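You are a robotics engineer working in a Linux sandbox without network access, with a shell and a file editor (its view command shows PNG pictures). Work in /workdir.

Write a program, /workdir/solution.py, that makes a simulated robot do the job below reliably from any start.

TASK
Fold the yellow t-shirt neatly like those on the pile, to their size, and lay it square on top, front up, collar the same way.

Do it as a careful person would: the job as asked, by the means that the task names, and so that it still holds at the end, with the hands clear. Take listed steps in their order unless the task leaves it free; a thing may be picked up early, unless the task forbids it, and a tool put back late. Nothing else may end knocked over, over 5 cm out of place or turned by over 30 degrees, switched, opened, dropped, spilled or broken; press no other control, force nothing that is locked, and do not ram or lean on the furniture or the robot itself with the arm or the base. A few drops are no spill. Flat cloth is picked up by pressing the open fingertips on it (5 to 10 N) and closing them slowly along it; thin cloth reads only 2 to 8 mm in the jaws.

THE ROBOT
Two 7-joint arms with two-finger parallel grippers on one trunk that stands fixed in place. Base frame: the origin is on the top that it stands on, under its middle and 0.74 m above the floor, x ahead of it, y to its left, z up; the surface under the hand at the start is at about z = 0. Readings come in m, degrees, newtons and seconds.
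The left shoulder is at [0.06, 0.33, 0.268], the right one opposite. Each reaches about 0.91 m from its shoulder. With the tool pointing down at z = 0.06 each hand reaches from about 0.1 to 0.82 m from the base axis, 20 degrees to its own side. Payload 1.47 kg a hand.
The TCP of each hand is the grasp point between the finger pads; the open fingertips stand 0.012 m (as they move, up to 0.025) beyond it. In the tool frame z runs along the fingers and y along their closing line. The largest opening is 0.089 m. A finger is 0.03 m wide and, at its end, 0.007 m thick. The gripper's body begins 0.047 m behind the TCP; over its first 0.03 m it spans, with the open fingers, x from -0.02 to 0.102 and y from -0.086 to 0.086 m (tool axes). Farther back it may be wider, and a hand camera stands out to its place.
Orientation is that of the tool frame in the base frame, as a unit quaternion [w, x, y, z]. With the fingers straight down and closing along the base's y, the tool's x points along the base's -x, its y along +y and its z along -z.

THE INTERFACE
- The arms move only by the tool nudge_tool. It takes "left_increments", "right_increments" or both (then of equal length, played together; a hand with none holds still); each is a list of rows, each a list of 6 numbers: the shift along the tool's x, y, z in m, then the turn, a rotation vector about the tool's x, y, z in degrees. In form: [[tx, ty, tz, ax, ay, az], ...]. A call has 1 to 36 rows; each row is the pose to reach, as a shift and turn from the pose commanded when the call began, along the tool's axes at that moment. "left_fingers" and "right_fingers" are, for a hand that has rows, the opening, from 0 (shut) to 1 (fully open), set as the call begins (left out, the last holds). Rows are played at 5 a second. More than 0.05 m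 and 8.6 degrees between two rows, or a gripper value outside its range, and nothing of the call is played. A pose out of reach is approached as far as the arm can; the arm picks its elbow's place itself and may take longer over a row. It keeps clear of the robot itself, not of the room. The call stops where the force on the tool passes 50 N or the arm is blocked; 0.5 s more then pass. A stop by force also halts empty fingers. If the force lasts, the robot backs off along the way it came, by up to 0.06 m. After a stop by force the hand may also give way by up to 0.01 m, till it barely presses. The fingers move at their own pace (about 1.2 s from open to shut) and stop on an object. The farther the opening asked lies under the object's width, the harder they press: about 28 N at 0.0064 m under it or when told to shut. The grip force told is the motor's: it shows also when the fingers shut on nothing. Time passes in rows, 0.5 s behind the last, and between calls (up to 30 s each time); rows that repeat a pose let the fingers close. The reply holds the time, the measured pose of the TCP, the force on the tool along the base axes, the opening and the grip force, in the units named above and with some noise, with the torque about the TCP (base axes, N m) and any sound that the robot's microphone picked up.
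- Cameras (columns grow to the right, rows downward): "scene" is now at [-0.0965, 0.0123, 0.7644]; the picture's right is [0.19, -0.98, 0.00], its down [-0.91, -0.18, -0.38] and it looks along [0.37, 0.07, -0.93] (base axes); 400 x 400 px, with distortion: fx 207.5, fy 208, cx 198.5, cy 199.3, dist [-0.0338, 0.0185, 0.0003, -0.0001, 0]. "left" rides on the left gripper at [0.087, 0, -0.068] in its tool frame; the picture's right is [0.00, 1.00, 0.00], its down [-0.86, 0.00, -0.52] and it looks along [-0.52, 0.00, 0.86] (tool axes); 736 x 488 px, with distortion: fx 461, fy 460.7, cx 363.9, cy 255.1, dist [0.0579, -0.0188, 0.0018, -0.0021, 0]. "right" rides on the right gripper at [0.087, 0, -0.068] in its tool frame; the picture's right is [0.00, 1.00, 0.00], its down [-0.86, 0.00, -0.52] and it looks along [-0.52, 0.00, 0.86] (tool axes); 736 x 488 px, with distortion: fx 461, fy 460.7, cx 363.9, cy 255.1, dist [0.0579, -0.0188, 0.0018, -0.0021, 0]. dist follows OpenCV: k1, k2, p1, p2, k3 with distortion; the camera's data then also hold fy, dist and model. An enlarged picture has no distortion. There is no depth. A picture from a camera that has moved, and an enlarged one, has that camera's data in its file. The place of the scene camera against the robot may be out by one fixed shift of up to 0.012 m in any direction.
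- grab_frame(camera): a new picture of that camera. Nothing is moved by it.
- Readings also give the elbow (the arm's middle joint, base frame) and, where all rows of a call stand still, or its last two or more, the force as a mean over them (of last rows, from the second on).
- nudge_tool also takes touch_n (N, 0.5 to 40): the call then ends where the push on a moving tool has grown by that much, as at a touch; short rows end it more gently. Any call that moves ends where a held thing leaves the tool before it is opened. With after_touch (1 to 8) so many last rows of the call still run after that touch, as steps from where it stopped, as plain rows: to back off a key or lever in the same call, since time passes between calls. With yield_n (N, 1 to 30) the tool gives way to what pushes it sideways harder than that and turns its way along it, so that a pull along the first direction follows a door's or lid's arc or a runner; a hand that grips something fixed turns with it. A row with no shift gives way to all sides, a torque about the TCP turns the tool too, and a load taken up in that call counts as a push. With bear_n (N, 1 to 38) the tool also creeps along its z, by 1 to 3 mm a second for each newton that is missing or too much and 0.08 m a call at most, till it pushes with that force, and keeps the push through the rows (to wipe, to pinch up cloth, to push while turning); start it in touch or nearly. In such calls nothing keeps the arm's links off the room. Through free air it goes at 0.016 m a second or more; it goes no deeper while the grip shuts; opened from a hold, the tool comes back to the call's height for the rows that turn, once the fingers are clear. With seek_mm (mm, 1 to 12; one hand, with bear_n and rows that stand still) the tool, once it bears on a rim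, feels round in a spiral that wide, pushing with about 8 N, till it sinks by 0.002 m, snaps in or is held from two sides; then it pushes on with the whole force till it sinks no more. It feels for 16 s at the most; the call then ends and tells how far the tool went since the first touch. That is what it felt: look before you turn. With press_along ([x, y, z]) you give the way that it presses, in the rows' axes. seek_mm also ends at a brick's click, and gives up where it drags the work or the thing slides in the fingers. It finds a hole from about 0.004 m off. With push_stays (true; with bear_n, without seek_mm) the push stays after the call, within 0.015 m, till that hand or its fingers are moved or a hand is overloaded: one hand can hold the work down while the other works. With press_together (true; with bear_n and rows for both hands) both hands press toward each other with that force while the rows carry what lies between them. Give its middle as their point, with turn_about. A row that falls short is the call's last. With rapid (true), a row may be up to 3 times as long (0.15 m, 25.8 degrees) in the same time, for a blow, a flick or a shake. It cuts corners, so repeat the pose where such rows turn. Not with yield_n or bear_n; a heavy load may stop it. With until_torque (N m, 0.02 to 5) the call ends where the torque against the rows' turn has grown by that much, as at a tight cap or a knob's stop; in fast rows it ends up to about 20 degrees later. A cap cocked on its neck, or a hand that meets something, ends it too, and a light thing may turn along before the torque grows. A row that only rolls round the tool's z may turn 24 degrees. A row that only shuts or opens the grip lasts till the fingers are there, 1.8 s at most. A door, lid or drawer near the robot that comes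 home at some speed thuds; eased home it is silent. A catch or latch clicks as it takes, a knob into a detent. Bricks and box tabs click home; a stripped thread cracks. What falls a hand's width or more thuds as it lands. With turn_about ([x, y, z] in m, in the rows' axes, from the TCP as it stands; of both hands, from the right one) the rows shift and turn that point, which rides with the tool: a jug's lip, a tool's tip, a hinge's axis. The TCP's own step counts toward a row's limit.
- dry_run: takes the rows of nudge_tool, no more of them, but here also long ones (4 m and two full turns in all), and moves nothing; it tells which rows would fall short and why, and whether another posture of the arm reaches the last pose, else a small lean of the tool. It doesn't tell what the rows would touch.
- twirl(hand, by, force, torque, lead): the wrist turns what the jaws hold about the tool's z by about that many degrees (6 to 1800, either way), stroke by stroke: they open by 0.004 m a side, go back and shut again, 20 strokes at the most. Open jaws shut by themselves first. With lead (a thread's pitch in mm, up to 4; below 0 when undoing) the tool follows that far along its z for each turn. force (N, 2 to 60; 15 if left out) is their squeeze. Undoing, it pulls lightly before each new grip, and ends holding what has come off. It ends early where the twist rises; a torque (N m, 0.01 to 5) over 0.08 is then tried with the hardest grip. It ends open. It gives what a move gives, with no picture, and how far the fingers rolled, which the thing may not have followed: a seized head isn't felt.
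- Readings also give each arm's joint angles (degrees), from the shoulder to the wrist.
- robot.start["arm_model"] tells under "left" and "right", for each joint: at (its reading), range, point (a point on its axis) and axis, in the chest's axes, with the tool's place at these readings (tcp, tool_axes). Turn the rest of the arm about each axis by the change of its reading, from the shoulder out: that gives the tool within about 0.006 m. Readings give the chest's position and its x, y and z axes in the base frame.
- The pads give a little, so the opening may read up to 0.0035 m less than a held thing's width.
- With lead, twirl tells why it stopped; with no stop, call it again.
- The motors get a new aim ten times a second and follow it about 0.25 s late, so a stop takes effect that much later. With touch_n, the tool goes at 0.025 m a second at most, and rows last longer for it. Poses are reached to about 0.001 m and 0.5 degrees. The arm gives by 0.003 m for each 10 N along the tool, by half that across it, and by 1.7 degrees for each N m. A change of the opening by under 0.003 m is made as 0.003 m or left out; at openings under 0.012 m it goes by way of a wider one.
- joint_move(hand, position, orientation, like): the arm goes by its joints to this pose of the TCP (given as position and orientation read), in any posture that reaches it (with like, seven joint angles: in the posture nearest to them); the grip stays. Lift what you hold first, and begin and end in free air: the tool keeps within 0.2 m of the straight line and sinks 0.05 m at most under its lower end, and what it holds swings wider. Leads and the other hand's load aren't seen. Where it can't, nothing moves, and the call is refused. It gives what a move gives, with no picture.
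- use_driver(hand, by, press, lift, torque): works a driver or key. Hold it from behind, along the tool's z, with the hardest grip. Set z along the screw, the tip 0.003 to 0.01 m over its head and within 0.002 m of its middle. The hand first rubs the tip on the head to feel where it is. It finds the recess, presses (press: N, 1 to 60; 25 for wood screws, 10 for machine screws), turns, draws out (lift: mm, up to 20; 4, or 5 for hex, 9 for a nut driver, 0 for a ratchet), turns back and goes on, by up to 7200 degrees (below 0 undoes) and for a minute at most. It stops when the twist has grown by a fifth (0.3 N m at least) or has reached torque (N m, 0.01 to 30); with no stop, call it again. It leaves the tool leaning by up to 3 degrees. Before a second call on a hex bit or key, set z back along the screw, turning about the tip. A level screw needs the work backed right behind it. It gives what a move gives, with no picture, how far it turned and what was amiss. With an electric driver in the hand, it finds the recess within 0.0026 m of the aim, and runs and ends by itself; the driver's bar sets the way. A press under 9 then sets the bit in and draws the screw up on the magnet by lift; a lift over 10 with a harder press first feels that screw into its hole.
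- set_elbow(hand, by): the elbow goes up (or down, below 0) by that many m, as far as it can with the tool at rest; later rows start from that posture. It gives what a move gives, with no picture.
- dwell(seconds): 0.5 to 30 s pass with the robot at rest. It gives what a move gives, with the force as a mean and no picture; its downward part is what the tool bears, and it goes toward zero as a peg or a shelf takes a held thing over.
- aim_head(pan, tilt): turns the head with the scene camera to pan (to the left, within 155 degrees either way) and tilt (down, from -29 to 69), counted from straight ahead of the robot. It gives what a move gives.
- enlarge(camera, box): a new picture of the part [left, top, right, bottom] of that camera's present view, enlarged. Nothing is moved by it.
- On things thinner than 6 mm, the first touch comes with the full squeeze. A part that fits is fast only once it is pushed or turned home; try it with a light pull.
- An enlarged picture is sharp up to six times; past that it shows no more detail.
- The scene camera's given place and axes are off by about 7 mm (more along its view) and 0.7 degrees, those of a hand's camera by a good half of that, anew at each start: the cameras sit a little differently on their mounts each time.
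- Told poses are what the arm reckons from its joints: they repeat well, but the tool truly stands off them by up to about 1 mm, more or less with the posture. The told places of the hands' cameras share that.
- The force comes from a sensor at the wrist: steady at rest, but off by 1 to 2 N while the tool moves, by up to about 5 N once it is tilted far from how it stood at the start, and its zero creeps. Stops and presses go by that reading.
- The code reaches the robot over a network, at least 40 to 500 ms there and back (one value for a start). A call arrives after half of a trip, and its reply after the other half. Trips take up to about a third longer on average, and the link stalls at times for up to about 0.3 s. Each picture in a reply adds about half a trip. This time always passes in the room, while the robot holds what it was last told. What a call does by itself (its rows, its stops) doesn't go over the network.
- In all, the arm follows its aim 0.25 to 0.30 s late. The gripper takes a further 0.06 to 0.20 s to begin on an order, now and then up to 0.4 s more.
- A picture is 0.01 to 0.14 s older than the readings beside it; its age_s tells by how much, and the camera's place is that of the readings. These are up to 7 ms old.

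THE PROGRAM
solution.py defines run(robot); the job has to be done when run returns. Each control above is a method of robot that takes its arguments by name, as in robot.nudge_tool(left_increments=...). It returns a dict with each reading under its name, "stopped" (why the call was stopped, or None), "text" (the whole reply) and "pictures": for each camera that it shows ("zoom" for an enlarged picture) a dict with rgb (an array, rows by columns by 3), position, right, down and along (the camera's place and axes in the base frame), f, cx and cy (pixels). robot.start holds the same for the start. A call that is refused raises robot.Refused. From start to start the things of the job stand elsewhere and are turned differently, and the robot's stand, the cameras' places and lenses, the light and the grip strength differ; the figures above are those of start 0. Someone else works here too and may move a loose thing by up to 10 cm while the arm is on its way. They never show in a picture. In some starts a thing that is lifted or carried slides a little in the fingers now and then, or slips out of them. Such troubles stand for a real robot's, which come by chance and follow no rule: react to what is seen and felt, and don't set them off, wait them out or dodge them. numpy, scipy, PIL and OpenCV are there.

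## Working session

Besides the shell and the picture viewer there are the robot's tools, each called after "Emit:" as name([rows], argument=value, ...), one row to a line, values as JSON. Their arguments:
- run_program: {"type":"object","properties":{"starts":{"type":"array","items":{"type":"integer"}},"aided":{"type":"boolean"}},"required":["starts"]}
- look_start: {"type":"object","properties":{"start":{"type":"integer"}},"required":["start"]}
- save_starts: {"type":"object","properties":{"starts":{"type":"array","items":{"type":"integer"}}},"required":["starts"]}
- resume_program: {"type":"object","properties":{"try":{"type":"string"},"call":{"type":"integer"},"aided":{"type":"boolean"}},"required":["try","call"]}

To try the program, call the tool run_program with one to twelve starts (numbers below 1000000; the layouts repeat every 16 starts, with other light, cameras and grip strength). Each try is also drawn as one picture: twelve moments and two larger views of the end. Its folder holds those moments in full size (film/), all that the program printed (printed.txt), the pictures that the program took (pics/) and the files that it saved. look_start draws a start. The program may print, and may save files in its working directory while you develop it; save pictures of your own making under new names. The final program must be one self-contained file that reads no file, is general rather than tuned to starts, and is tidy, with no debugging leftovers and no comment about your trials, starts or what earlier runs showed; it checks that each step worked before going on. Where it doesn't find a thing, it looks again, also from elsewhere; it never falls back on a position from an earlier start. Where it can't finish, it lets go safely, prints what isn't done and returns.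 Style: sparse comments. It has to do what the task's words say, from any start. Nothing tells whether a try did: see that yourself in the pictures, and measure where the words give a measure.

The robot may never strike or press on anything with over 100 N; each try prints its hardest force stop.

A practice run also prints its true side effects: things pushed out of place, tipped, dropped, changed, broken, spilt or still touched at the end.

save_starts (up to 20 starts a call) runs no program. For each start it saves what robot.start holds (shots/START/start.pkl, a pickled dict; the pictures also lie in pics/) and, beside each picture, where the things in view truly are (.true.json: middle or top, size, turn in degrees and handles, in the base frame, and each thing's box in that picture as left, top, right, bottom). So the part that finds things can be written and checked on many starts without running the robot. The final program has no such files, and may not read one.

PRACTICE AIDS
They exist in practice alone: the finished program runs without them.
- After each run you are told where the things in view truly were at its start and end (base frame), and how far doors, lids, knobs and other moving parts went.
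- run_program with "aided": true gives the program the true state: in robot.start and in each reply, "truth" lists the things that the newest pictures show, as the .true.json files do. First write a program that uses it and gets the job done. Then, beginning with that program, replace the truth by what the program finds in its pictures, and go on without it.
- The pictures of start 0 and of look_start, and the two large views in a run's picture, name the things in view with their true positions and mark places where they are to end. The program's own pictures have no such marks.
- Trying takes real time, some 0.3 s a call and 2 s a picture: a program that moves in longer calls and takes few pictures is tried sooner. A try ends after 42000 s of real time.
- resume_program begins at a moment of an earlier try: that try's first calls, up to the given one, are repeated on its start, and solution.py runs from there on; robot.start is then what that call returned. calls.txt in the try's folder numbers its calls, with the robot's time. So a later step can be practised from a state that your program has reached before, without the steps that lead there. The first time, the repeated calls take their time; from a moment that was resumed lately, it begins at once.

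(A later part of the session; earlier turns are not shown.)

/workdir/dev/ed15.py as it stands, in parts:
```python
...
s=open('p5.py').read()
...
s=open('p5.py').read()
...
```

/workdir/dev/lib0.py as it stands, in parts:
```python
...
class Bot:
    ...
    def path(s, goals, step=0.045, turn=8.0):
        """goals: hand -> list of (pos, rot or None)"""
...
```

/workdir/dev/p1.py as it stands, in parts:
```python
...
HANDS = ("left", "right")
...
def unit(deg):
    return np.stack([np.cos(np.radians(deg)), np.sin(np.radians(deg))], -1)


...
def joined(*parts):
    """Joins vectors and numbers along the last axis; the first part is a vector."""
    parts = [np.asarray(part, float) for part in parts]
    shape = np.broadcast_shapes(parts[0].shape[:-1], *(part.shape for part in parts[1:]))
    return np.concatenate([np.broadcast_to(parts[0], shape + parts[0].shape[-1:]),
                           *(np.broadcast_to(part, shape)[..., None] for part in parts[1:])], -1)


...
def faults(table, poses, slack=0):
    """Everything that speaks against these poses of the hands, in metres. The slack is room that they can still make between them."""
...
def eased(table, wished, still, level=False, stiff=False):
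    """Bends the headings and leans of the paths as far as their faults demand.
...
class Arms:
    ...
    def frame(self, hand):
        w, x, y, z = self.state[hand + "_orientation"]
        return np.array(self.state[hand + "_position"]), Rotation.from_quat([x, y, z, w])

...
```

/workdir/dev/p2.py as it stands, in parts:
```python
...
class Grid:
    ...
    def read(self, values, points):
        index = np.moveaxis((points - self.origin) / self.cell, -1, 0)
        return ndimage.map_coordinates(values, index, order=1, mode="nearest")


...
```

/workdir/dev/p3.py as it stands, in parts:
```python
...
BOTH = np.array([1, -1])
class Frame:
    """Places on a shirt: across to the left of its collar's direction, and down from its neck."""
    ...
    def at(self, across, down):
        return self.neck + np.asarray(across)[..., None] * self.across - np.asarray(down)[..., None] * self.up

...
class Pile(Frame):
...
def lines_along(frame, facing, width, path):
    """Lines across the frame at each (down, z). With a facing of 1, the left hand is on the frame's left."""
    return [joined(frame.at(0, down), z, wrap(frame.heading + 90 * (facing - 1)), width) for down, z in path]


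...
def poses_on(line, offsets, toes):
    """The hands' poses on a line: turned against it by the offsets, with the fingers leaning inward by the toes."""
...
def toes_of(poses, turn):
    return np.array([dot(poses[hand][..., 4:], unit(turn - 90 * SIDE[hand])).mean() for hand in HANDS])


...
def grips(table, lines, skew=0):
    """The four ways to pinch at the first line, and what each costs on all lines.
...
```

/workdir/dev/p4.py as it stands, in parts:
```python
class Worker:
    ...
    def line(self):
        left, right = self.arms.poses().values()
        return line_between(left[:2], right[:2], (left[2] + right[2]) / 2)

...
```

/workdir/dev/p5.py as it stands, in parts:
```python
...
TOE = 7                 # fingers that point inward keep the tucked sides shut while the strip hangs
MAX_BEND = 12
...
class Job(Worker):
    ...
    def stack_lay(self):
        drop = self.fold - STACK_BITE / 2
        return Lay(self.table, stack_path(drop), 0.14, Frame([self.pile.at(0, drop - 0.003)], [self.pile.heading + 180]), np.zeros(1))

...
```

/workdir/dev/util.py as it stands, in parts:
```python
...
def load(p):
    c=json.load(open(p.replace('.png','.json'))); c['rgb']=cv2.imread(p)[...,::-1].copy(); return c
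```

View /tmp/m.png

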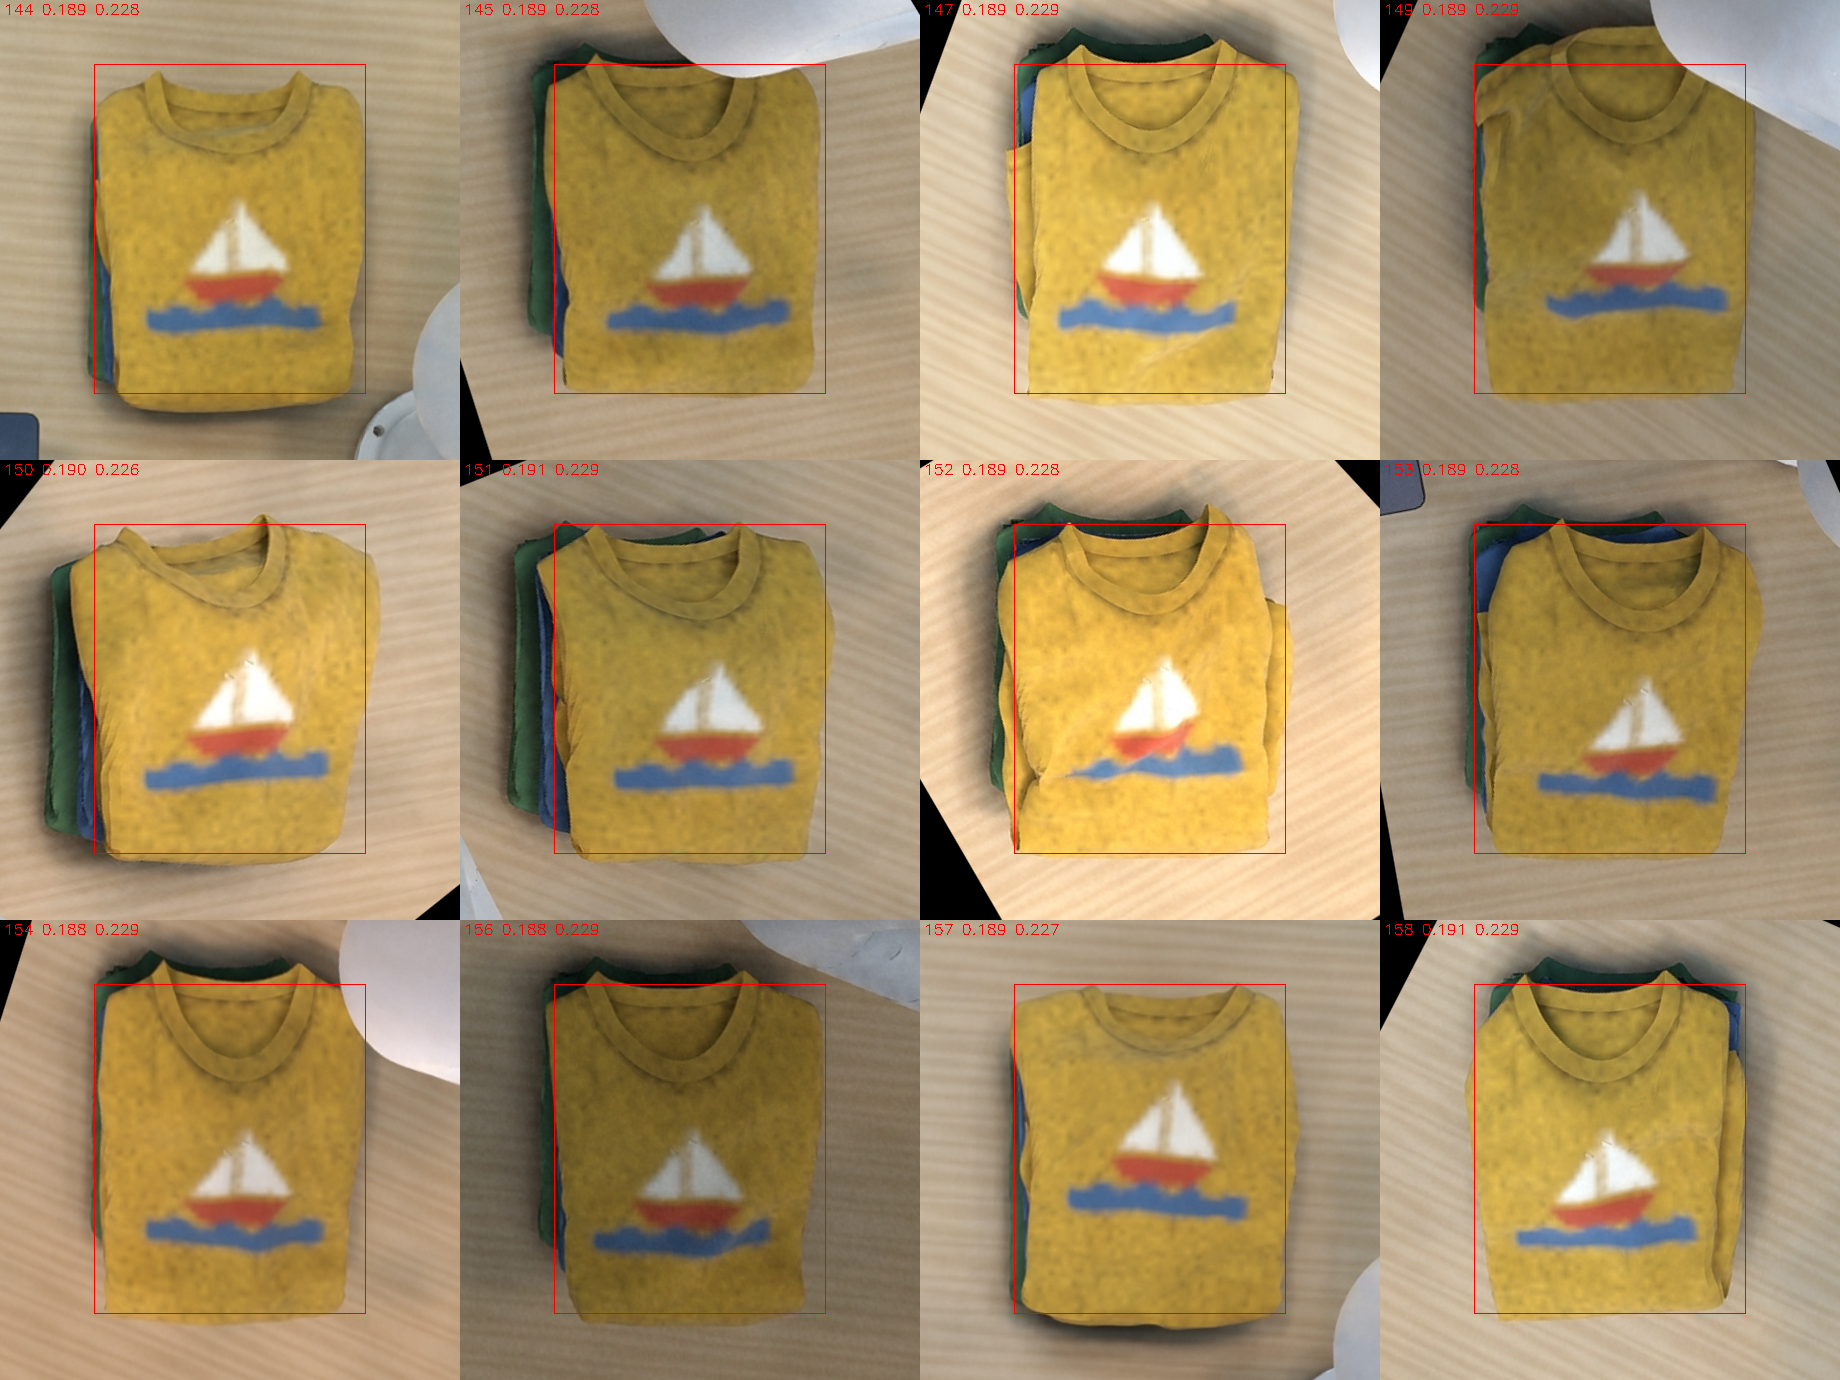

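```bash
cd /workdir; grep -h "^[0-9]* sim\|STEP stack\|LEANS" /tmp/a.txt /tmp/b.txt | cut -c1-330; cat dev/dbg.py dev/ghost.py
```

```text
0 sim 133 cpu 37
   STEP stack   PLAN cost 0.315 [  0.44    0.039   0.    -29.955   0.13 ] {'left': 90, 'right': -89} [ 0.129 -0.158] 180.0 -1.0 crowd 0.000 cpu 0.0
   LEANS |z0.02 o 0 0 b 0 0 y -1 0|z0.31 o -6 -6 b 0 -2 y -1 0|z0.14 o -6 -6 b 0 -21 y -1 0|z0.06 o -7 -6 b 0 -31 y -4 3|z0.06 o -7 -6 b 0 -31 y -4 3
1 sim 134 cpu 37
   STEP stack   PLAN cost 0.600 [  0.406  -0.166   0.    -49.988   0.13 ] {'left': 90, 'right': -90} [0.373 0.262] 346.0 1.0 crowd 0.000 cpu 0.0
   LEANS |z0.02 o 0 0 b 0 0 y 0 10|z0.31 o -7 -6 b 0 -1 y 0 10|z0.31 o -7 -6 b -3 -1 y 0 16|z0.31 o -7 -6 b -15 -1 y 0 18|z0.31 o -7 -6 b -23 -1 y 0 18|z0.31 o -7 -6 b -29 0 y 0 17|z0.24 o -7 -1 b -29 -18 y 0 17|z0.06 o -7 -6 b -14 0 y 0 10|z0.06 o -7 -6 b -14 0 y 0 10
2 sim 135 cpu 45
   STEP stack   PLAN cost 0.529 [  0.375  -0.112   0.    -39.959   0.13 ] {'left': 90, 'right': -89} [0.389 0.264] 344.0 1.0 crowd 0.000 cpu 0.0
   LEANS |z0.02 o 0 0 b 0 0 y 0 11|z0.31 o -7 -5 b -3 -5 y 0 12|z0.31 o -7 -6 b -10 -2 y 0 16|z0.31 o -7 -6 b -18 -1 y 0 18|z0.31 o -7 -8 b -24 0 y 0 18|z0.24 o -7 0 b -24 -19 y 0 17|z0.06 o -7 -5 b -6 -6 y 0 11|z0.06 o -7 -5 b -6 -6 y 0 11
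3 sim 264 cpu 74
   STEP stack   PLAN cost 0.262 [  0.36   -0.079   0.    -30.205   0.13 ] {'left': 90, 'right': -89} [0.425 0.262] 23.0 1.0 crowd 0.000 cpu 0.0
   STEP stack   PLAN cost 0.262 [  0.36   -0.079   0.    -30.205   0.13 ] {'left': 90, 'right': -89} [0.425 0.262] 23.0 1.0 crowd 0.000 cpu 0.0
   LEANS |z0.02 o 0 0 b 0 0 y 0 0|z0.31 o -7 -6 b -8 0 y 0 0|z0.31 o -6 -6 b -32 0 y 0 0|z0.22 o -6 -6 b -26 0 y 0 0|z0.06 o -7 -6 b -7 0 y 0 0|z0.06 o -7 -6 b -7 0 y 0 0
4 sim 133 cpu 28
   STEP stack   PLAN cost 0.476 [  0.395  -0.092   0.    -39.959   0.13 ] {'left': 90, 'right': -90} [0.403 0.317] 3.0 1.0 crowd 0.000 cpu 0.0
   LEANS |z0.02 o 0 0 b 0 0 y 0 0|z0.31 o -7 -6 b -4 0 y 0 2|z0.31 o -7 -6 b -14 0 y 0 0|z0.31 o -7 -6 b -22 0 y 0 0|z0.31 o -7 -6 b -27 0 y 0 0|z0.06 o -7 -6 b -8 0 y 0 0|z0.06 o -7 -6 b -8 0 y 0 0
5 sim 132 cpu 61
   STEP stack   PLAN cost 0.413 [  0.426  -0.166   0.    -49.988   0.13 ] {'left': 90, 'right': -90} [0.404 0.409] 29.0 1.0 crowd 0.000 cpu 0.0
   LEANS |z0.02 o 0 0 b 0 0 y 0 0|z0.31 o -7 -7 b -3 0 y 0 0|z0.31 o -7 -7 b -12 0 y 0 0|z0.31 o -7 -7 b -24 0 y 0 0|z0.31 o -6 -7 b -30 0 y 0 0|z0.06 o -6 -7 b 0 13 y 0 0|z0.06 o -6 -7 b 0 13 y 0 0
6 sim 130 cpu 29
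   STEP stack   PLAN cost 0.072 [  0.475  -0.105   0.    -29.955   0.13 ] {'left': -90, 'right': -90} [ 0.335 -0.435] 211.0 -1.0 crowd 0.000 cpu 0.0
   LEANS |z0.02 o -14 -11 b 0 0 y 0 0|z0.31 o -21 -18 b 0 0 y 0 0|z0.06 o -21 -18 b 0 0 y 0 0|z0.06 o -21 -18 b 0 0 y 0 0
7 sim 134 cpu 24
   STEP stack   PLAN cost 0.164 [  0.48   -0.041   0.    -29.955   0.13 ] {'left': -90, 'right': -89} [ 0.336 -0.407] 243.0 -1.0 crowd 0.000 cpu 0.0
   LEANS |z0.02 o -12 -13 b 0 0 y 2 -1|z0.31 o -19 -20 b 0 0 y 2 -1|z0.31 o -19 -20 b 0 0 y 2 -1|z0.06 o -19 -20 b -11 0 y 2 -1|z0.06 o -19 -20 b -11 0 y 2 -1
8 sim 163 cpu 66
   STEP stack   PLAN cost 0.135 [  0.439  -0.28    0.    -60.045   0.13 ] {'left': 89, 'right': -89} [0.411 0.072] 328.0 1.0 crowd 0.000 cpu 0.0
   LEANS |z0.02 o 7 -7 b 1 -1 y -14 12|z0.31 o -8 -11 b 5 -14 y -14 12|z0.31 o -6 -10 b -1 -19 y -14 12|z0.31 o -6 -12 b -2 -5 y -14 20|z0.31 o -4 -11 b -9 -5 y -14 27|z0.06 o -5 -14 b -7 -1 y -14 12|z0.06 o -5 -14 b -7 -1 y -14 12
9 sim 139 cpu 46
   STEP stack   PLAN cost 0.443 [  0.413  -0.291   0.    -69.978   0.13 ] {'left': 90, 'right': -90} [0.321 0.11 ] 348.0 1.0 crowd 0.000 cpu 0.0
   LEANS |z0.02 o 9 -9 b 1 -1 y -9 10|z0.31 o -8 -10 b 6 -31 y -9 10|z0.31 o -7 -8 b 1 -39 y -9 11|z0.31 o -6 -4 b -1 -35 y -9 17|z0.31 o -1 -13 b -35 -8 y -9 18|z0.24 o -1 -14 b -35 -5 y -9 17|z0.06 o -6 -15 b -2 -3 y -9 10|z0.06 o -6 -15 b -2 -3 y -9 10
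10 sim 137 cpu 27
   STEP stack   PLAN cost 0.504 [  0.354  -0.111   0.    -39.959   0.13 ] {'left': 89, 'right': -89} [0.378 0.296] 19.0 1.0 crowd 0.000 cpu 0.0
   LEANS |z0.02 o 0 0 b 0 0 y 0 0|z0.31 o -7 -7 b -6 -3 y 0 0|z0.31 o -7 -7 b -27 -1 y 0 0|z0.31 o -6 -7 b -41 -1 y 0 0|z0.24 o -6 -6 b -39 0 y 0 0|z0.06 o -6 -6 b -13 0 y 0 0|z0.06 o -6 -6 b -13 0 y 0 0
11 sim 138 cpu 32
   STEP stack   PLAN cost 0.566 [  0.359  -0.079   0.    -60.045   0.13 ] {'left': 90, 'right': 90} [0.391 0.329] 2.0 1.0 crowd 0.000 cpu 0.0
   LEANS |z0.02 o -12 -13 b 0 0 y -2 1|z0.31 o -19 -20 b -3 3 y -2 1|z0.31 o -19 -20 b -13 0 y -2 1|z0.31 o -19 -20 b -20 0 y -2 1|z0.31 o -18 -20 b -24 0 y -2 1|z0.06 o -19 -20 b -5 0 y -2 1|z0.06 o -19 -20 b -5 0 y -2 1
12 sim 145 cpu 29
   STEP stack   PLAN cost 0.652 [  0.333  -0.091   0.    -69.978   0.13 ] {'left': 90, 'right': 90} [0.371 0.28 ] 2.0 1.0 crowd 0.000 cpu 0.0
   LEANS |z0.02 o -12 -14 b 0 0 y 2 1|z0.31 o -19 -21 b -1 1 y 2 1|z0.31 o -20 -21 b -25 0 y 2 1|z0.31 o -20 -21 b -33 0 y 2 1|z0.06 o -19 -21 b -12 0 y 2 1|z0.06 o -19 -21 b -12 0 y 2 1
13 sim 220 cpu 118
   STEP stack   PLAN cost 0.194 [  0.435   0.015   0.    -29.955   0.13 ] {'left': 90, 'right': -89} [ 0.171 -0.158] 180.0 -1.0 crowd 0.000 cpu 0.0
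   LEANS |z0.02 o 0 0 b 0 0 y 0 0|z0.31 o -6 -6 b 0 0 y 0 0|z0.14 o -6 -6 b 0 -13 y 0 0|z0.06 o -6 -6 b 0 -22 y 0 0|z0.06 o -6 -6 b 0 -22 y 0 0
14 sim 135 cpu 26
   STEP stack   PLAN cost 0.167 [  0.419  -0.259   0.    -60.045   0.13 ] {'left': 90, 'right': -90} [0.356 0.114] 23.0 1.0 crowd 0.000 cpu 0.0
   LEANS |z0.02 o 0 0 b 0 0 y -9 0|z0.31 o -6 -6 b -1 -14 y -9 0|z0.31 o -6 -6 b -1 -11 y -9 0|z0.31 o 3 -6 b -27 0 y -16 0|z0.24 o 3 -7 b -26 0 y -14 0|z0.17 o -3 -6 b -16 0 y -9 0|z0.06 o -6 -6 b -1 0 y -9 0|z0.06 o -6 -6 b -1 0 y -9 0
15 sim 130 cpu 28
   STEP stack   PLAN cost 0.165 [  0.505   0.104   0.    -59.844   0.13 ] {'left': 89, 'right': 89} [ 0.177 -0.073] 196.0 -1.0 crowd 0.000 cpu 0.0
   LEANS |z0.02 o -14 -11 b -1 0 y -6 -2|z0.31 o -21 -18 b 0 0 y -6 -2|z0.17 o -21 -18 b 0 0 y -7 -2|z0.06 o -21 -18 b 0 -5 y -13 -2|z0.06 o -21 -18 b 0 -5 y -13 -2


import time, json, pickle, traceback
_LOG = open("log.txt", "w"); _T0 = time.time(); CALLS = []; DATA = {"looks": [], "calls": CALLS}
np.set_printoptions(precision=3, suppress=True, linewidth=200)
def log(*a):
    print(*a, file=_LOG, flush=True)
def show(arms, tag):
    s = arms.state
    log("%s t=%.1f real=%.0f %s" % (tag, s["time_s"], time.time() - _T0, (s["stopped"] or "")[:130]))
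    for h in HANDS:
        p = arms.pose(h)
        log("   %s %.3f %.3f %.3f h%.0f l(%.0f,%.0f) F%s w%.4f g%.0f q%s sw%.2f ex%.2f" % (h[0], *p, s[h + "_force"], s[h + "_width"], s[h + "_grip_force"], [int(q) for q in s[h + "_joint angles"]], arms.swivel(h), s[h + "_elbow"][0]))
def truth(state):
    return {t["name"].replace("folded ", "").split()[0]: t for t in state.get("truth", [])}
STARTS = {(257,192):0,(288,33):1,(373,3):2,(288,-124):3,(245,-19):4,(357,56):5,(294,-147):6,(196,-92):7,(304,-205):8,(211,-178):9,(281,13):10,(306,-14):11,(267,-53):12,(208,156):13,(288,-153):14,(291,259):15}
def which(state):
    c = truth(state)["yellow"]["centre"]
    return min(STARTS.items(), key=lambda kv: abs(kv[0][0] - c[0] * 1000) + abs(kv[0][1] - c[1] * 1000))[1]
_call, _play = Arms.call, Arms.play
def call(self, name, **args):
    reply = _call(self, name, **args)
    self.n = getattr(self, "n", 0) + 1
    if "truth" in reply and reply["truth"]: self.truth = truth(reply)
    if "left_position" in reply: CALLS.append((name, args, {k: v for k, v in reply.items() if k not in ("pictures", "truth")}))
    if name in ("set_elbow", "joint_move"): show(self, "#%d %s %s" % (self.n, name, args["hand"]))
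    if name == "nudge_tool":
        show(self, "#%d %s rows=%d" % (self.n, {k: round(v, 2) for k, v in args.items() if not k.endswith("increments")}, len(args.get("left_increments") or args.get("right_increments"))))
    return reply
def play(self, paths, opening=None, **options):
    count = len(next(iter(paths.values())))
    f = faults(self.table, {h: paths[h] if h in paths else np.tile(self.pose(h), (count, 1)) for h in HANDS})
    if f.max() > 0.006: log("   FAULTS", f.max(0), {h[0]: p[np.argmax(f.max(1))].round(2).tolist() for h, p in paths.items()})
    out = _play(self, paths, opening, **options)
    for h, p in paths.items():
        e = self.pose(h) - p[-1]
        if "touch_n" not in options and (norm(e[:3]) > 0.005 or norm(e[3:]) > 3): log("   SHORT", h, e, " | ".join(x for x in self.state.get("text", "").split("\n") if not x.startswith(("left_", "right_", "time", "chest", "head", "truth")))[:400])
    return out
Arms.call, Arms.play = call, play
def keep(w, tag, picture=None, cloth=None, **more):
    Y = getattr(w.arms, "truth", {}).get("yellow")
    log("==", tag, "call", w.arms.n, Y, more)
    DATA["looks"].append(dict(tag=tag, picture=picture, truth=getattr(w.arms, "truth", None), fix=w.eyes.fix, wood=w.eyes.wood, table=w.table, scene=w.eyes.scene, outline=None if cloth is None else cloth.outline, **more))
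    pickle.dump(DATA, open("data.pkl", "wb"))
_zoom = Eyes.zoom
def zoom(self, points):
    self.last = _zoom(self, points)
    return self.last
Eyes.zoom = zoom
def snap(w, tag="hang"):
    P = np.array([w.arms.pose(h)[:3] for h in HANDS]); m = P.mean(0)
    pts = np.vstack([joined(m[:2] + 0.2 * SQUARE, 0), P + (0, 0, 0.03)])
    keep(w, tag, w.eyes.zoom(pts))


TAGS = {"spread": "cuffs laid", "by_hem": "hem laid", "by_shoulders": "shoulders laid", "tuck": "strip"}
def see(w, last, frame):
    name = last and last.__name__
    if GHOST and last:
        g = Grid(frame.at(0, 0.2), 0.4, 0.0015)
        shape = {"spread": np.array([(.21, .19), (.15, .435), (-.15, .435), (-.21, .19)]), "tuck": STRIP}.get(name, SHIRT)
        return Cloth(g, g.draw(frame.at(*shape.T)), frame)
    cloth = w.look()
    keep(w, TAGS.get(name, "start"), w.eyes.shirt, cloth, pile=(w.pile.neck, w.pile.heading, w.pile.width, w.pile.length), frame=None if frame is None else (frame.neck, frame.heading))
    if cloth.boat and last: log("FLAWS flat", cloth.as_flat(cloth.boat)[1], "strip", cloth.as_strip(cloth.boat, w.pile.width)[1])
    return cloth
def end(w):
    if GHOST: return
    P = w.pile
    w.eyes.look()
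    keep(w, "end", w.eyes.zoom(joined(P.at(0, 0.11) + 0.17 * SQUARE, 0.05)), pile=(P.neck, P.heading, P.width, P.length))
_plan = Lay.plan
def plan(self, spots, lead):
    t = time.process_time(); p = _plan(self, spots, lead)
    log("PLAN cost %.3f" % p.cost, p.line, {h: int(o) for h, o in p.offsets.items()}, p.frame.neck, p.frame.heading, p.facing, "crowd %.3f" % self.costs[np.argmin(norm(self.frames.neck - p.frame.neck) + abs(self.frames.heading - p.frame.heading))], "cpu %.1f" % (time.process_time() - t))
    return p
Lay.plan = plan
_moved = Eyes.moved
def moved(self, test, z):
    if GHOST: return False
    m = _moved(self, test, z)
    if m: log("MOVED", test.__name__)
    if test is blue:
        P = np.array([self.arms.pose(h)[:3] for h in HANDS]); m0 = P.mean(0)
        DATA["looks"].append(dict(tag="hang stack", picture=self.zoom(np.vstack([joined(m0[:2] + 0.13 * SQUARE, 0.06), P + (0, 0, 0.03)])), truth=getattr(self.arms, "truth", None)))
    return m
Eyes.moved = moved
_cloth = Eyes.cloth
def cloth(self, *a):
    c = _cloth(self, *a); self.shirt = self.last
    return c
Eyes.cloth = cloth
_tauten = Worker.tauten
def tauten(self, most, step):
    a = self.line()[4]; f = self.arms.force("right") - self.arms.force("left")
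    b = _tauten(self, most, step)
    log("TAUT from %.3f to %.3f pull %.1f" % (a, b, dot((self.arms.force("right") - self.arms.force("left") - f)[:2], unit(self.line()[3] + 90)) / 2))
    return b
Worker.tauten = tauten
GHOST = True
_move, _stay = Arms.move, Arms.stay
def gmove(self, goals, opening=None, step=0.045, level=False, **options):
    if options.pop("touch_n", None) == 2.5 and len(goals) == 2:
        a, b = goals["left"][-1], goals["right"][-1]; d = (a - b)[:2] / norm((a - b)[:2]) * (0.05 if step > 0.01 else 0.015)
        a[:2] -= d; b[:2] += d
    for way in goals.values():
        for p in way: p[2] = max(p[2], FLOOR)
    return _move(self, goals, opening, 0.045, level, **options)
Arms.move = gmove
def gstay(self, hands, rows, opening=None, **o):
    if opening is not None: CALLS.append(('nudge_tool', {'left_fingers': opening}, self.state))
Arms.stay = gstay
Arms.force = lambda self, hand: np.array([0, 0, 6])
Arms.width = lambda self, hand: 0.008
Worker.check_hold = lambda self: None
def go(self, goals, **options): self.arms.move(goals, **options)
Worker.go = go
snap = lambda *a: None
```

```bash
cd /workdir/dev; cat > t14.py <<'EOF'
import sys,pickle,os
exec(''.join(open('/workdir/dev/'+f).read() for f in ('p1.py','p2.py','p3.py','p4.py','p5.py')))
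np.set_printoptions(precision=3,suppress=True,linewidth=200)
L=pickle.load(open('layouts.pkl','rb'))
class J(Job):
    table=None
    def __init__(s,l):
        s.table=l['table']; s.pile=Pile(l['pile']+0.1145*unit(l['p']),l['p'],0.189,0.229)
for n in map(int,sys.argv[1:]):
    j=J(L[n]); fr=[f for f in pickle.load(open(f'/tmp/frames{n}.pkl','rb')) if f[0]=='tuck'][-1]; frame=Frame(fr[1],fr[2])
    lay=j.stack_lay(); spots=frame.at(0.065*BOTH,j.fold)
    plan=lay.plan(spots,-frame.up)
    lines=lines_along(lay.frames,plan.facing,lay.width,[lay.path[k] for k in (0,2,-1)])
    offs,cost=grips(j.table,[plan.line,(plan.line+lines[0])/2,*lines])
    print(n,plan.line,lines[-1][0],cost[0])
    for way in range(4):
        o={h:offs[h][way] for h in HANDS}
        if cost[0][way]>plan.cost+0.25: continue
        ls=np.array(plan.lines(0.13))
        hanging=eased(j.table,poses_on(ls,o,(TOE,TOE)),{},stiff=True)
        bends=[np.mean(hanging[h][:,3]-ls[:,3])-o[h] for h in HANDS]
        toes=np.clip(toes_of(hanging,ls[0,3])-TOE,0,MAX_BEND)
        p=poses_on(plan.line,o,toes)
        ways={h:joined(p[h][:2],0.016+np.linspace(.11,0,4),p[h][3]+np.clip(bends[k],-12,12),*p[h][4:]) for k,h in enumerate(HANDS)}
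        low=eased(j.table,ways,{},level=True)
        print('   way',way,{h:int(v) for h,v in o.items()},'cost %.3f'%cost[0][way],'hang yaw',np.array([hanging[h][:,3]-ls[:,3]-o[h] for h in HANDS]).round().tolist(),'toes',toes_of(hanging,ls[0,3]).round(),
              'pinch yaw',np.round([low[h][-1,3]-plan.line[3]-o[h] for h in HANDS]),'toes',toes_of({h:low[h][-1] for h in HANDS},plan.line[3]).round(),'f',faults(j.table,hanging).max().round(3),faults(j.table,low).max().round(3))
EOF
python3 t14.py 0 1 2 3 4 5 6 7 8 9 10 11 12 13 14 15
```

```text
0 [  0.44    0.039   0.    -30.      0.13 ] [ 0.129 -0.158  0.063  0.     0.14 ] [0.357 0.312 0.578 0.377]
   way 0 {'left': 90, 'right': 90} cost 0.357 hang yaw [[1.0, 2.0, 1.0, -4.0, -8.0], [-3.0, -2.0, -2.0, -2.0, -3.0]] toes [8. 8.] pinch yaw [-1. -3.] toes [13. 13.] f 0.002 0.001
   way 1 {'left': 90, 'right': -89} cost 0.312 hang yaw [[0.0, 0.0, 0.0, -1.0, -5.0], [0.0, 0.0, 0.0, 1.0, 3.0]] toes [7. 7.] pinch yaw [-1.  1.] toes [0. 0.] f 0.001 0.0
   way 3 {'left': -89, 'right': -89} cost 0.377 hang yaw [[-3.0, -2.0, -1.0, -1.0, -1.0], [1.0, 2.0, 2.0, 3.0, 5.0]] toes [8. 8.] pinch yaw [-2.  3.] toes [13. 14.] f 0.002 0.001
1 [  0.406  -0.166   0.    -50.      0.13 ] [  0.373   0.262   0.063 -14.      0.14 ] [0.603 0.593 0.825 0.633]
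   way 0 {'left': 90, 'right': 90} cost 0.603 hang yaw [[-1.0, -0.0, -1.0, -1.0, -0.0], [2.0, 4.0, 2.0, 2.0, 1.0]] toes [8. 8.] pinch yaw [-1.  3.] toes [13. 13.] f 0.018 0.001
   way 1 {'left': 90, 'right': -90} cost 0.593 hang yaw [[0.0, 0.0, 0.0, 0.0, 0.0], [18.0, 20.0, 15.0, 1.0, 0.0]] toes [7. 3.] pinch yaw [ 0. 11.] toes [0. 0.] f 0.016 0.0
   way 2 {'left': -89, 'right': 90} cost 0.825 hang yaw [[7.0, 8.0, 5.0, 3.0, 2.0], [7.0, 6.0, 5.0, 3.0, 3.0]] toes [7. 8.] pinch yaw [37. 37.] toes [ 6. 10.] f 0.02 0.007
   way 3 {'left': -89, 'right': -90} cost 0.633 hang yaw [[-2.0, -2.0, 3.0, 2.0, 1.0], [16.0, 15.0, 15.0, 2.0, 0.0]] toes [10.  8.] pinch yaw [1. 9.] toes [14. 12.] f 0.019 0.001
2 [  0.375  -0.112   0.    -40.      0.13 ] [  0.389   0.264   0.063 -16.      0.14 ] [0.531 0.523 0.768 0.563]
   way 0 {'left': 90, 'right': 90} cost 0.531 hang yaw [[-1.0, -1.0, -2.0, -2.0, -2.0], [4.0, 5.0, 3.0, 2.0, 1.0]] toes [8. 8.] pinch yaw [-2.  4.] toes [13. 13.] f 0.015 0.001
   way 1 {'left': 90, 'right': -90} cost 0.523 hang yaw [[0.0, 0.0, 0.0, 0.0, 0.0], [18.0, 20.0, 15.0, 2.0, 0.0]] toes [7. 4.] pinch yaw [ 0. 11.] toes [0. 0.] f 0.011 0.0
   way 2 {'left': -89, 'right': 90} cost 0.768 hang yaw [[8.0, 8.0, 4.0, 3.0, 3.0], [8.0, 8.0, 4.0, 2.0, 2.0]] toes [8. 8.] pinch yaw [35. 38.] toes [ 7. 10.] f 0.014 0.008
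   way 3 {'left': -89, 'right': -90} cost 0.563 hang yaw [[-2.0, -2.0, -1.0, 2.0, 2.0], [17.0, 17.0, 15.0, 4.0, 1.0]] toes [11.  9.] pinch yaw [-1. 11.] toes [13. 13.] f 0.015 0.001
3 [  0.36   -0.079   0.    -30.      0.13 ] [ 0.425  0.262  0.063 23.     0.14 ] [0.349 0.258 0.533 0.324]
   way 0 {'left': 90, 'right': 90} cost 0.349 hang yaw [[-1.0, -1.0, -1.0, -1.0, -1.0], [1.0, 1.0, 1.0, 1.0, 1.0]] toes [7. 7.] pinch yaw [-1.  1.] toes [14. 12.] f 0.001 0.001
   way 1 {'left': 90, 'right': -89} cost 0.258 hang yaw [[0.0, 0.0, 0.0, 0.0, 0.0], [0.0, 0.0, 0.0, 0.0, 0.0]] toes [7. 7.] pinch yaw [0. 0.] toes [0. 0.] f 0.0 0.0
   way 3 {'left': -89, 'right': -89} cost 0.324 hang yaw [[1.0, 1.0, 1.0, 1.0, 1.0], [-2.0, -1.0, -1.0, -1.0, -1.0]] toes [7. 7.] pinch yaw [ 1. -1.] toes [12. 14.] f 0.002 0.001
4 [  0.395  -0.092   0.    -40.      0.13 ] [0.403 0.317 0.063 3.    0.14 ] [0.502 0.47  0.721 0.51 ]
   way 0 {'left': 90, 'right': 90} cost 0.502 hang yaw [[-2.0, -1.0, -1.0, -1.0, -1.0], [1.0, 1.0, 1.0, 1.0, 1.0]] toes [7. 8.] pinch yaw [-1.  1.] toes [14. 12.] f 0.001 0.001
   way 1 {'left': 90, 'right': -90} cost 0.470 hang yaw [[0.0, 0.0, 0.0, 0.0, 0.0], [0.0, 0.0, -0.0, 0.0, 0.0]] toes [7. 7.] pinch yaw [0. 0.] toes [0. 0.] f 0.0 0.0
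   way 2 {'left': -89, 'right': 90} cost 0.721 hang yaw [[5.0, 5.0, 3.0, 3.0, 3.0], [4.0, -1.0, 1.0, 2.0, 2.0]] toes [7. 7.] pinch yaw [40. 32.] toes [ 3. 13.] f 0.003 0.006
   way 3 {'left': -89, 'right': -90} cost 0.510 hang yaw [[1.0, 1.0, 1.0, 1.0, 1.0], [-1.0, 1.0, -0.0, -1.0, -1.0]] toes [8. 7.] pinch yaw [ 2. -0.] toes [12. 14.] f 0.002 0.001
5 [  0.426  -0.166   0.    -50.      0.13 ] [ 0.404  0.409  0.063 29.     0.14 ] [0.44  0.406 0.619 0.446]
   way 0 {'left': 89, 'right': 90} cost 0.440 hang yaw [[-2.0, -1.0, -1.0, -1.0, -1.0], [1.0, 1.0, 1.0, 1.0, 1.0]] toes [7. 7.] pinch yaw [-1.  1.] toes [14. 12.] f 0.001 0.001
   way 1 {'left': 89, 'right': -89} cost 0.406 hang yaw [[0.0, 0.0, 0.0, 0.0, 0.0], [0.0, 0.0, 0.0, 0.0, 0.0]] toes [7. 7.] pinch yaw [0. 0.] toes [0. 0.] f 0.0 0.0
   way 2 {'left': -90, 'right': 90} cost 0.619 hang yaw [[4.0, 1.0, 1.0, 1.0, 1.0], [3.0, 1.0, 1.0, 1.0, 1.0]] toes [7. 7.] pinch yaw [32. 34.] toes [7. 7.] f 0.002 0.012
   way 3 {'left': -90, 'right': -89} cost 0.446 hang yaw [[1.0, 1.0, 1.0, 1.0, 1.0], [-2.0, -1.0, -1.0, -1.0, -1.0]] toes [7. 7.] pinch yaw [ 1. -1.] toes [12. 14.] f 0.002 0.001
6 [  0.475  -0.105   0.    -30.      0.13 ] [ 0.335 -0.435  0.063 31.     0.14 ] [0.141 0.115 0.389 0.068]
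   way 0 {'left': 89, 'right': 90} cost 0.141 hang yaw [[-15.0, -13.0, -17.0, -28.0, -30.0], [-0.0, -1.0, -1.0, 1.0, 2.0]] toes [15.  9.] pinch yaw [-11.   0.] toes [16. 10.] f 0.004 0.001
   way 1 {'left': 89, 'right': -90} cost 0.115 hang yaw [[-15.0, -11.0, -14.0, -24.0, -26.0], [0.0, 0.0, 0.0, 0.0, 0.0]] toes [12.  7.] pinch yaw [-12.   0.] toes [5. 0.] f 0.002 0.0
   way 3 {'left': -90, 'right': -90} cost 0.068 hang yaw [[-0.0, -0.0, 0.0, 1.0, 2.0], [0.0, 0.0, 0.0, 0.0, 0.0]] toes [14. 10.] pinch yaw [ 1. -0.] toes [15. 12.] f 0.005 0.001
7 [  0.48   -0.041   0.    -30.      0.13 ] [ 0.336 -0.407  0.063 63.     0.14 ] [0.355 0.316 0.452 0.16 ]
   way 0 {'left': 90, 'right': 89} cost 0.355 hang yaw [[-51.0, -50.0, -53.0, -63.0, -63.0], [4.0, 3.0, 1.0, -10.0, -13.0]] toes [14. 11.] pinch yaw [-11.  -3.] toes [15. 11.] f 0.008 0.001
   way 1 {'left': 90, 'right': -90} cost 0.316 hang yaw [[-48.0, -46.0, -51.0, -61.0, -63.0], [0.0, 0.0, 0.0, 0.0, 0.0]] toes [8. 7.] pinch yaw [-12.   0.] toes [1. 0.] f 0.001 0.0
   way 3 {'left': -89, 'right': -90} cost 0.160 hang yaw [[2.0, 2.0, 2.0, 1.0, 1.0], [-1.0, -2.0, -1.0, -1.0, -2.0]] toes [8. 8.] pinch yaw [ 2. -2.] toes [12. 14.] f 0.002 0.001
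8 [  0.439  -0.28    0.    -60.      0.13 ] [  0.411   0.072   0.063 -32.      0.14 ] [0.134 0.129 0.352 0.189]
   way 0 {'left': 90, 'right': 90} cost 0.134 hang yaw [[-1.0, -2.0, -1.0, -1.0, -1.0], [3.0, 2.0, 1.0, 1.0, 1.0]] toes [8. 8.] pinch yaw [20.  1.] toes [12. 15.] f 0.002 0.001
   way 1 {'left': 90, 'right': -90} cost 0.129 hang yaw [[0.0, 0.0, 0.0, 0.0, 0.0], [28.0, 30.0, 24.0, 7.0, 4.0]] toes [7. 7.] pinch yaw [-10.  12.] toes [-8.  8.] f 0.0 0.001
   way 2 {'left': -90, 'right': 90} cost 0.352 hang yaw [[2.0, 2.0, 3.0, 0.0, 0.0], [4.0, 3.0, 4.0, 0.0, 0.0]] toes [7. 0.] pinch yaw [-40. -21.] toes [-6. 28.] f 0.186 0.002
   way 3 {'left': -90, 'right': -90} cost 0.189 hang yaw [[-3.0, -4.0, -3.0, 1.0, 2.0], [31.0, 35.0, 28.0, 13.0, 9.0]] toes [11. 12.] pinch yaw [19. 12.] toes [12. 24.] f 0.005 0.001
9 [  0.412  -0.292   0.    -70.      0.13 ] [  0.321   0.11    0.063 -12.      0.14 ] [0.488 0.436 0.647 0.535]
   way 0 {'left': 89, 'right': 90} cost 0.488 hang yaw [[-1.0, -0.0, -0.0, -1.0, -1.0], [1.0, 0.0, 0.0, 0.0, 1.0]] toes [7. 7.] pinch yaw [-18.  16.] toes [-6. 29.] f 0.001 0.001
   way 1 {'left': 89, 'right': -90} cost 0.436 hang yaw [[0.0, 0.0, -0.0, 0.0, 0.0], [19.0, 21.0, 15.0, 0.0, 0.0]] toes [7. 7.] pinch yaw [-7. 11.] toes [-9.  9.] f 0.0 0.001
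   way 2 {'left': -90, 'right': 90} cost 0.647 hang yaw [[2.0, 1.0, 1.0, 1.0, 1.0], [2.0, 1.0, 1.0, 1.0, 1.0]] toes [7. 7.] pinch yaw [-37. -24.] toes [-2. 19.] f 0.001 0.009
   way 3 {'left': -90, 'right': -90} cost 0.535 hang yaw [[4.0, 3.0, 3.0, 1.0, 1.0], [24.0, 27.0, 20.0, 1.0, 0.0]] toes [8. 9.] pinch yaw [-14.  12.] toes [-7. 27.] f 0.003 0.001
10 [  0.355  -0.111   0.    -40.      0.13 ] [ 0.378  0.296  0.063 19.     0.14 ] [0.576 0.498 0.761 0.574]
   way 0 {'left': 90, 'right': 90} cost 0.576 hang yaw [[-0.0, -0.0, -0.0, -0.0, -0.0], [0.0, 0.0, 0.0, 0.0, 0.0]] toes [7. 7.] pinch yaw [-0.  1.] toes [14. 12.] f 0.015 0.001
   way 1 {'left': 90, 'right': -89} cost 0.498 hang yaw [[0.0, 0.0, 0.0, 0.0, 0.0], [-0.0, -0.0, 0.0, 0.0, 0.0]] toes [7. 7.] pinch yaw [0. 0.] toes [0. 0.] f 0.016 0.0
   way 3 {'left': -90, 'right': -89} cost 0.574 hang yaw [[1.0, 0.0, 1.0, 1.0, 1.0], [-1.0, -0.0, -1.0, -1.0, -1.0]] toes [7. 7.] pinch yaw [ 1. -0.] toes [14. 12.] f 0.016 0.001
11 [  0.359  -0.079   0.    -60.      0.13 ] [0.391 0.329 0.063 2.    0.14 ] [0.56  0.666 0.779 0.706]
   way 0 {'left': 89, 'right': 90} cost 0.560 hang yaw [[-2.0, -2.0, -2.0, -2.0, -2.0], [1.0, 2.0, 2.0, 1.0, 1.0]] toes [8. 8.] pinch yaw [-2.  2.] toes [14. 12.] f 0.001 0.001
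   way 1 {'left': 89, 'right': 270} cost 0.666 hang yaw [[0.0, 0.0, -0.0, 0.0, 0.0], [-31.0, -31.0, -34.0, -45.0, -47.0]] toes [7. 9.] pinch yaw [  0. -14.] toes [0. 2.] f 0.002 0.0
   way 2 {'left': -90, 'right': 90} cost 0.779 hang yaw [[6.0, 7.0, 3.0, 2.0, 1.0], [6.0, 6.0, 3.0, 2.0, 2.0]] toes [7. 8.] pinch yaw [36. 36.] toes [7. 9.] f 0.006 0.008
   way 3 {'left': -90, 'right': 270} cost 0.706 hang yaw [[2.0, 1.0, 1.0, 1.0, 2.0], [-30.0, -31.0, -33.0, -43.0, -45.0]] toes [7. 7.] pinch yaw [  2. -14.] toes [12. 13.] f 0.002 0.001
12 [  0.332  -0.092   0.    -70.      0.13 ] [0.371 0.28  0.063 2.    0.14 ] [0.646 0.743 0.836 0.783]
   way 0 {'left': 90, 'right': 90} cost 0.646 hang yaw [[-1.0, -1.0, -1.0, -2.0, -1.0], [0.0, -1.0, 1.0, 2.0, 2.0]] toes [8. 8.] pinch yaw [2. 0.] toes [13. 14.] f 0.02 0.001
   way 1 {'left': 90, 'right': 270} cost 0.743 hang yaw [[0.0, 0.0, 0.0, 0.0, 0.0], [-28.0, -26.0, -31.0, -43.0, -46.0]] toes [7. 0.] pinch yaw [  0. -12.] toes [1. 1.] f 0.02 0.0
   way 2 {'left': -90, 'right': 90} cost 0.836 hang yaw [[4.0, 2.0, 3.0, 2.0, 2.0], [2.0, -3.0, -1.0, 1.0, 1.0]] toes [7. 7.] pinch yaw [34. 32.] toes [6. 8.] f 0.02 0.012
   way 3 {'left': -90, 'right': 270} cost 0.783 hang yaw [[-0.0, -0.0, 1.0, 4.0, 7.0], [-29.0, -27.0, -31.0, -44.0, -46.0]] toes [8. 6.] pinch yaw [  3. -12.] toes [13. 13.] f 0.02 0.001
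13 [  0.435   0.015   0.    -30.      0.13 ] [ 0.171 -0.158  0.063  0.     0.14 ] [0.259 0.191 0.518 0.271]
   way 0 {'left': 89, 'right': 90} cost 0.259 hang yaw [[1.0, 2.0, 2.0, 1.0, -0.0], [-3.0, -2.0, -2.0, -1.0, -1.0]] toes [8. 9.] pinch yaw [ 1. -2.] toes [13. 13.] f 0.003 0.001
   way 1 {'left': 89, 'right': -90} cost 0.191 hang yaw [[0.0, -0.0, 0.0, 0.0, -0.0], [0.0, 0.0, 0.0, 0.0, 0.0]] toes [7. 7.] pinch yaw [-0.  0.] toes [0. 0.] f 0.0 0.0
   way 3 {'left': -90, 'right': -90} cost 0.271 hang yaw [[-3.0, -2.0, -1.0, -1.0, -1.0], [1.0, 3.0, 3.0, 2.0, 2.0]] toes [8. 8.] pinch yaw [-2.  2.] toes [13. 13.] f 0.002 0.001
14 [  0.419  -0.259   0.    -60.      0.13 ] [ 0.356  0.114  0.063 23.     0.14 ] [0.242 0.161 0.463 0.2  ]
   way 0 {'left': 90, 'right': 90} cost 0.242 hang yaw [[-15.0, -18.0, -9.0, -1.0, -0.0], [3.0, -17.0, 2.0, 3.0, 4.0]] toes [ 2. 11.] pinch yaw [-7. -1.] toes [12. 14.] f 0.015 0.001
   way 1 {'left': 90, 'right': -89} cost 0.161 hang yaw [[-16.0, -21.0, -9.0, 0.0, 0.0], [0.0, 0.0, 0.0, 0.0, 0.0]] toes [1. 7.] pinch yaw [-9.  0.] toes [0. 0.] f 0.003 0.0
   way 3 {'left': -89, 'right': -89} cost 0.200 hang yaw [[-4.0, -5.0, 1.0, 3.0, 3.0], [5.0, 9.0, -4.0, -1.0, -0.0]] toes [ 5. 10.] pinch yaw [-0.  2.] toes [12. 14.] f 0.008 0.001
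15 [  0.505   0.105   0.    -60.      0.13 ] [ 0.177 -0.073  0.063 16.     0.14 ] [0.161 0.35  0.436 0.42 ]
   way 0 {'left': 89, 'right': 90} cost 0.161 hang yaw [[0.0, 1.0, 0.0, -14.0, -20.0], [-3.0, -2.0, -2.0, -1.0, -1.0]] toes [10.  9.] pinch yaw [-6. -3.] toes [14. 12.] f 0.004 0.001
   way 1 {'left': 89, 'right': 270} cost 0.350 hang yaw [[-0.0, -0.0, -0.0, -9.0, -14.0], [-84.0, -84.0, -81.0, -69.0, -65.0]] toes [7. 1.] pinch yaw [ -4. -12.] toes [5. 5.] f 0.0 0.0
```

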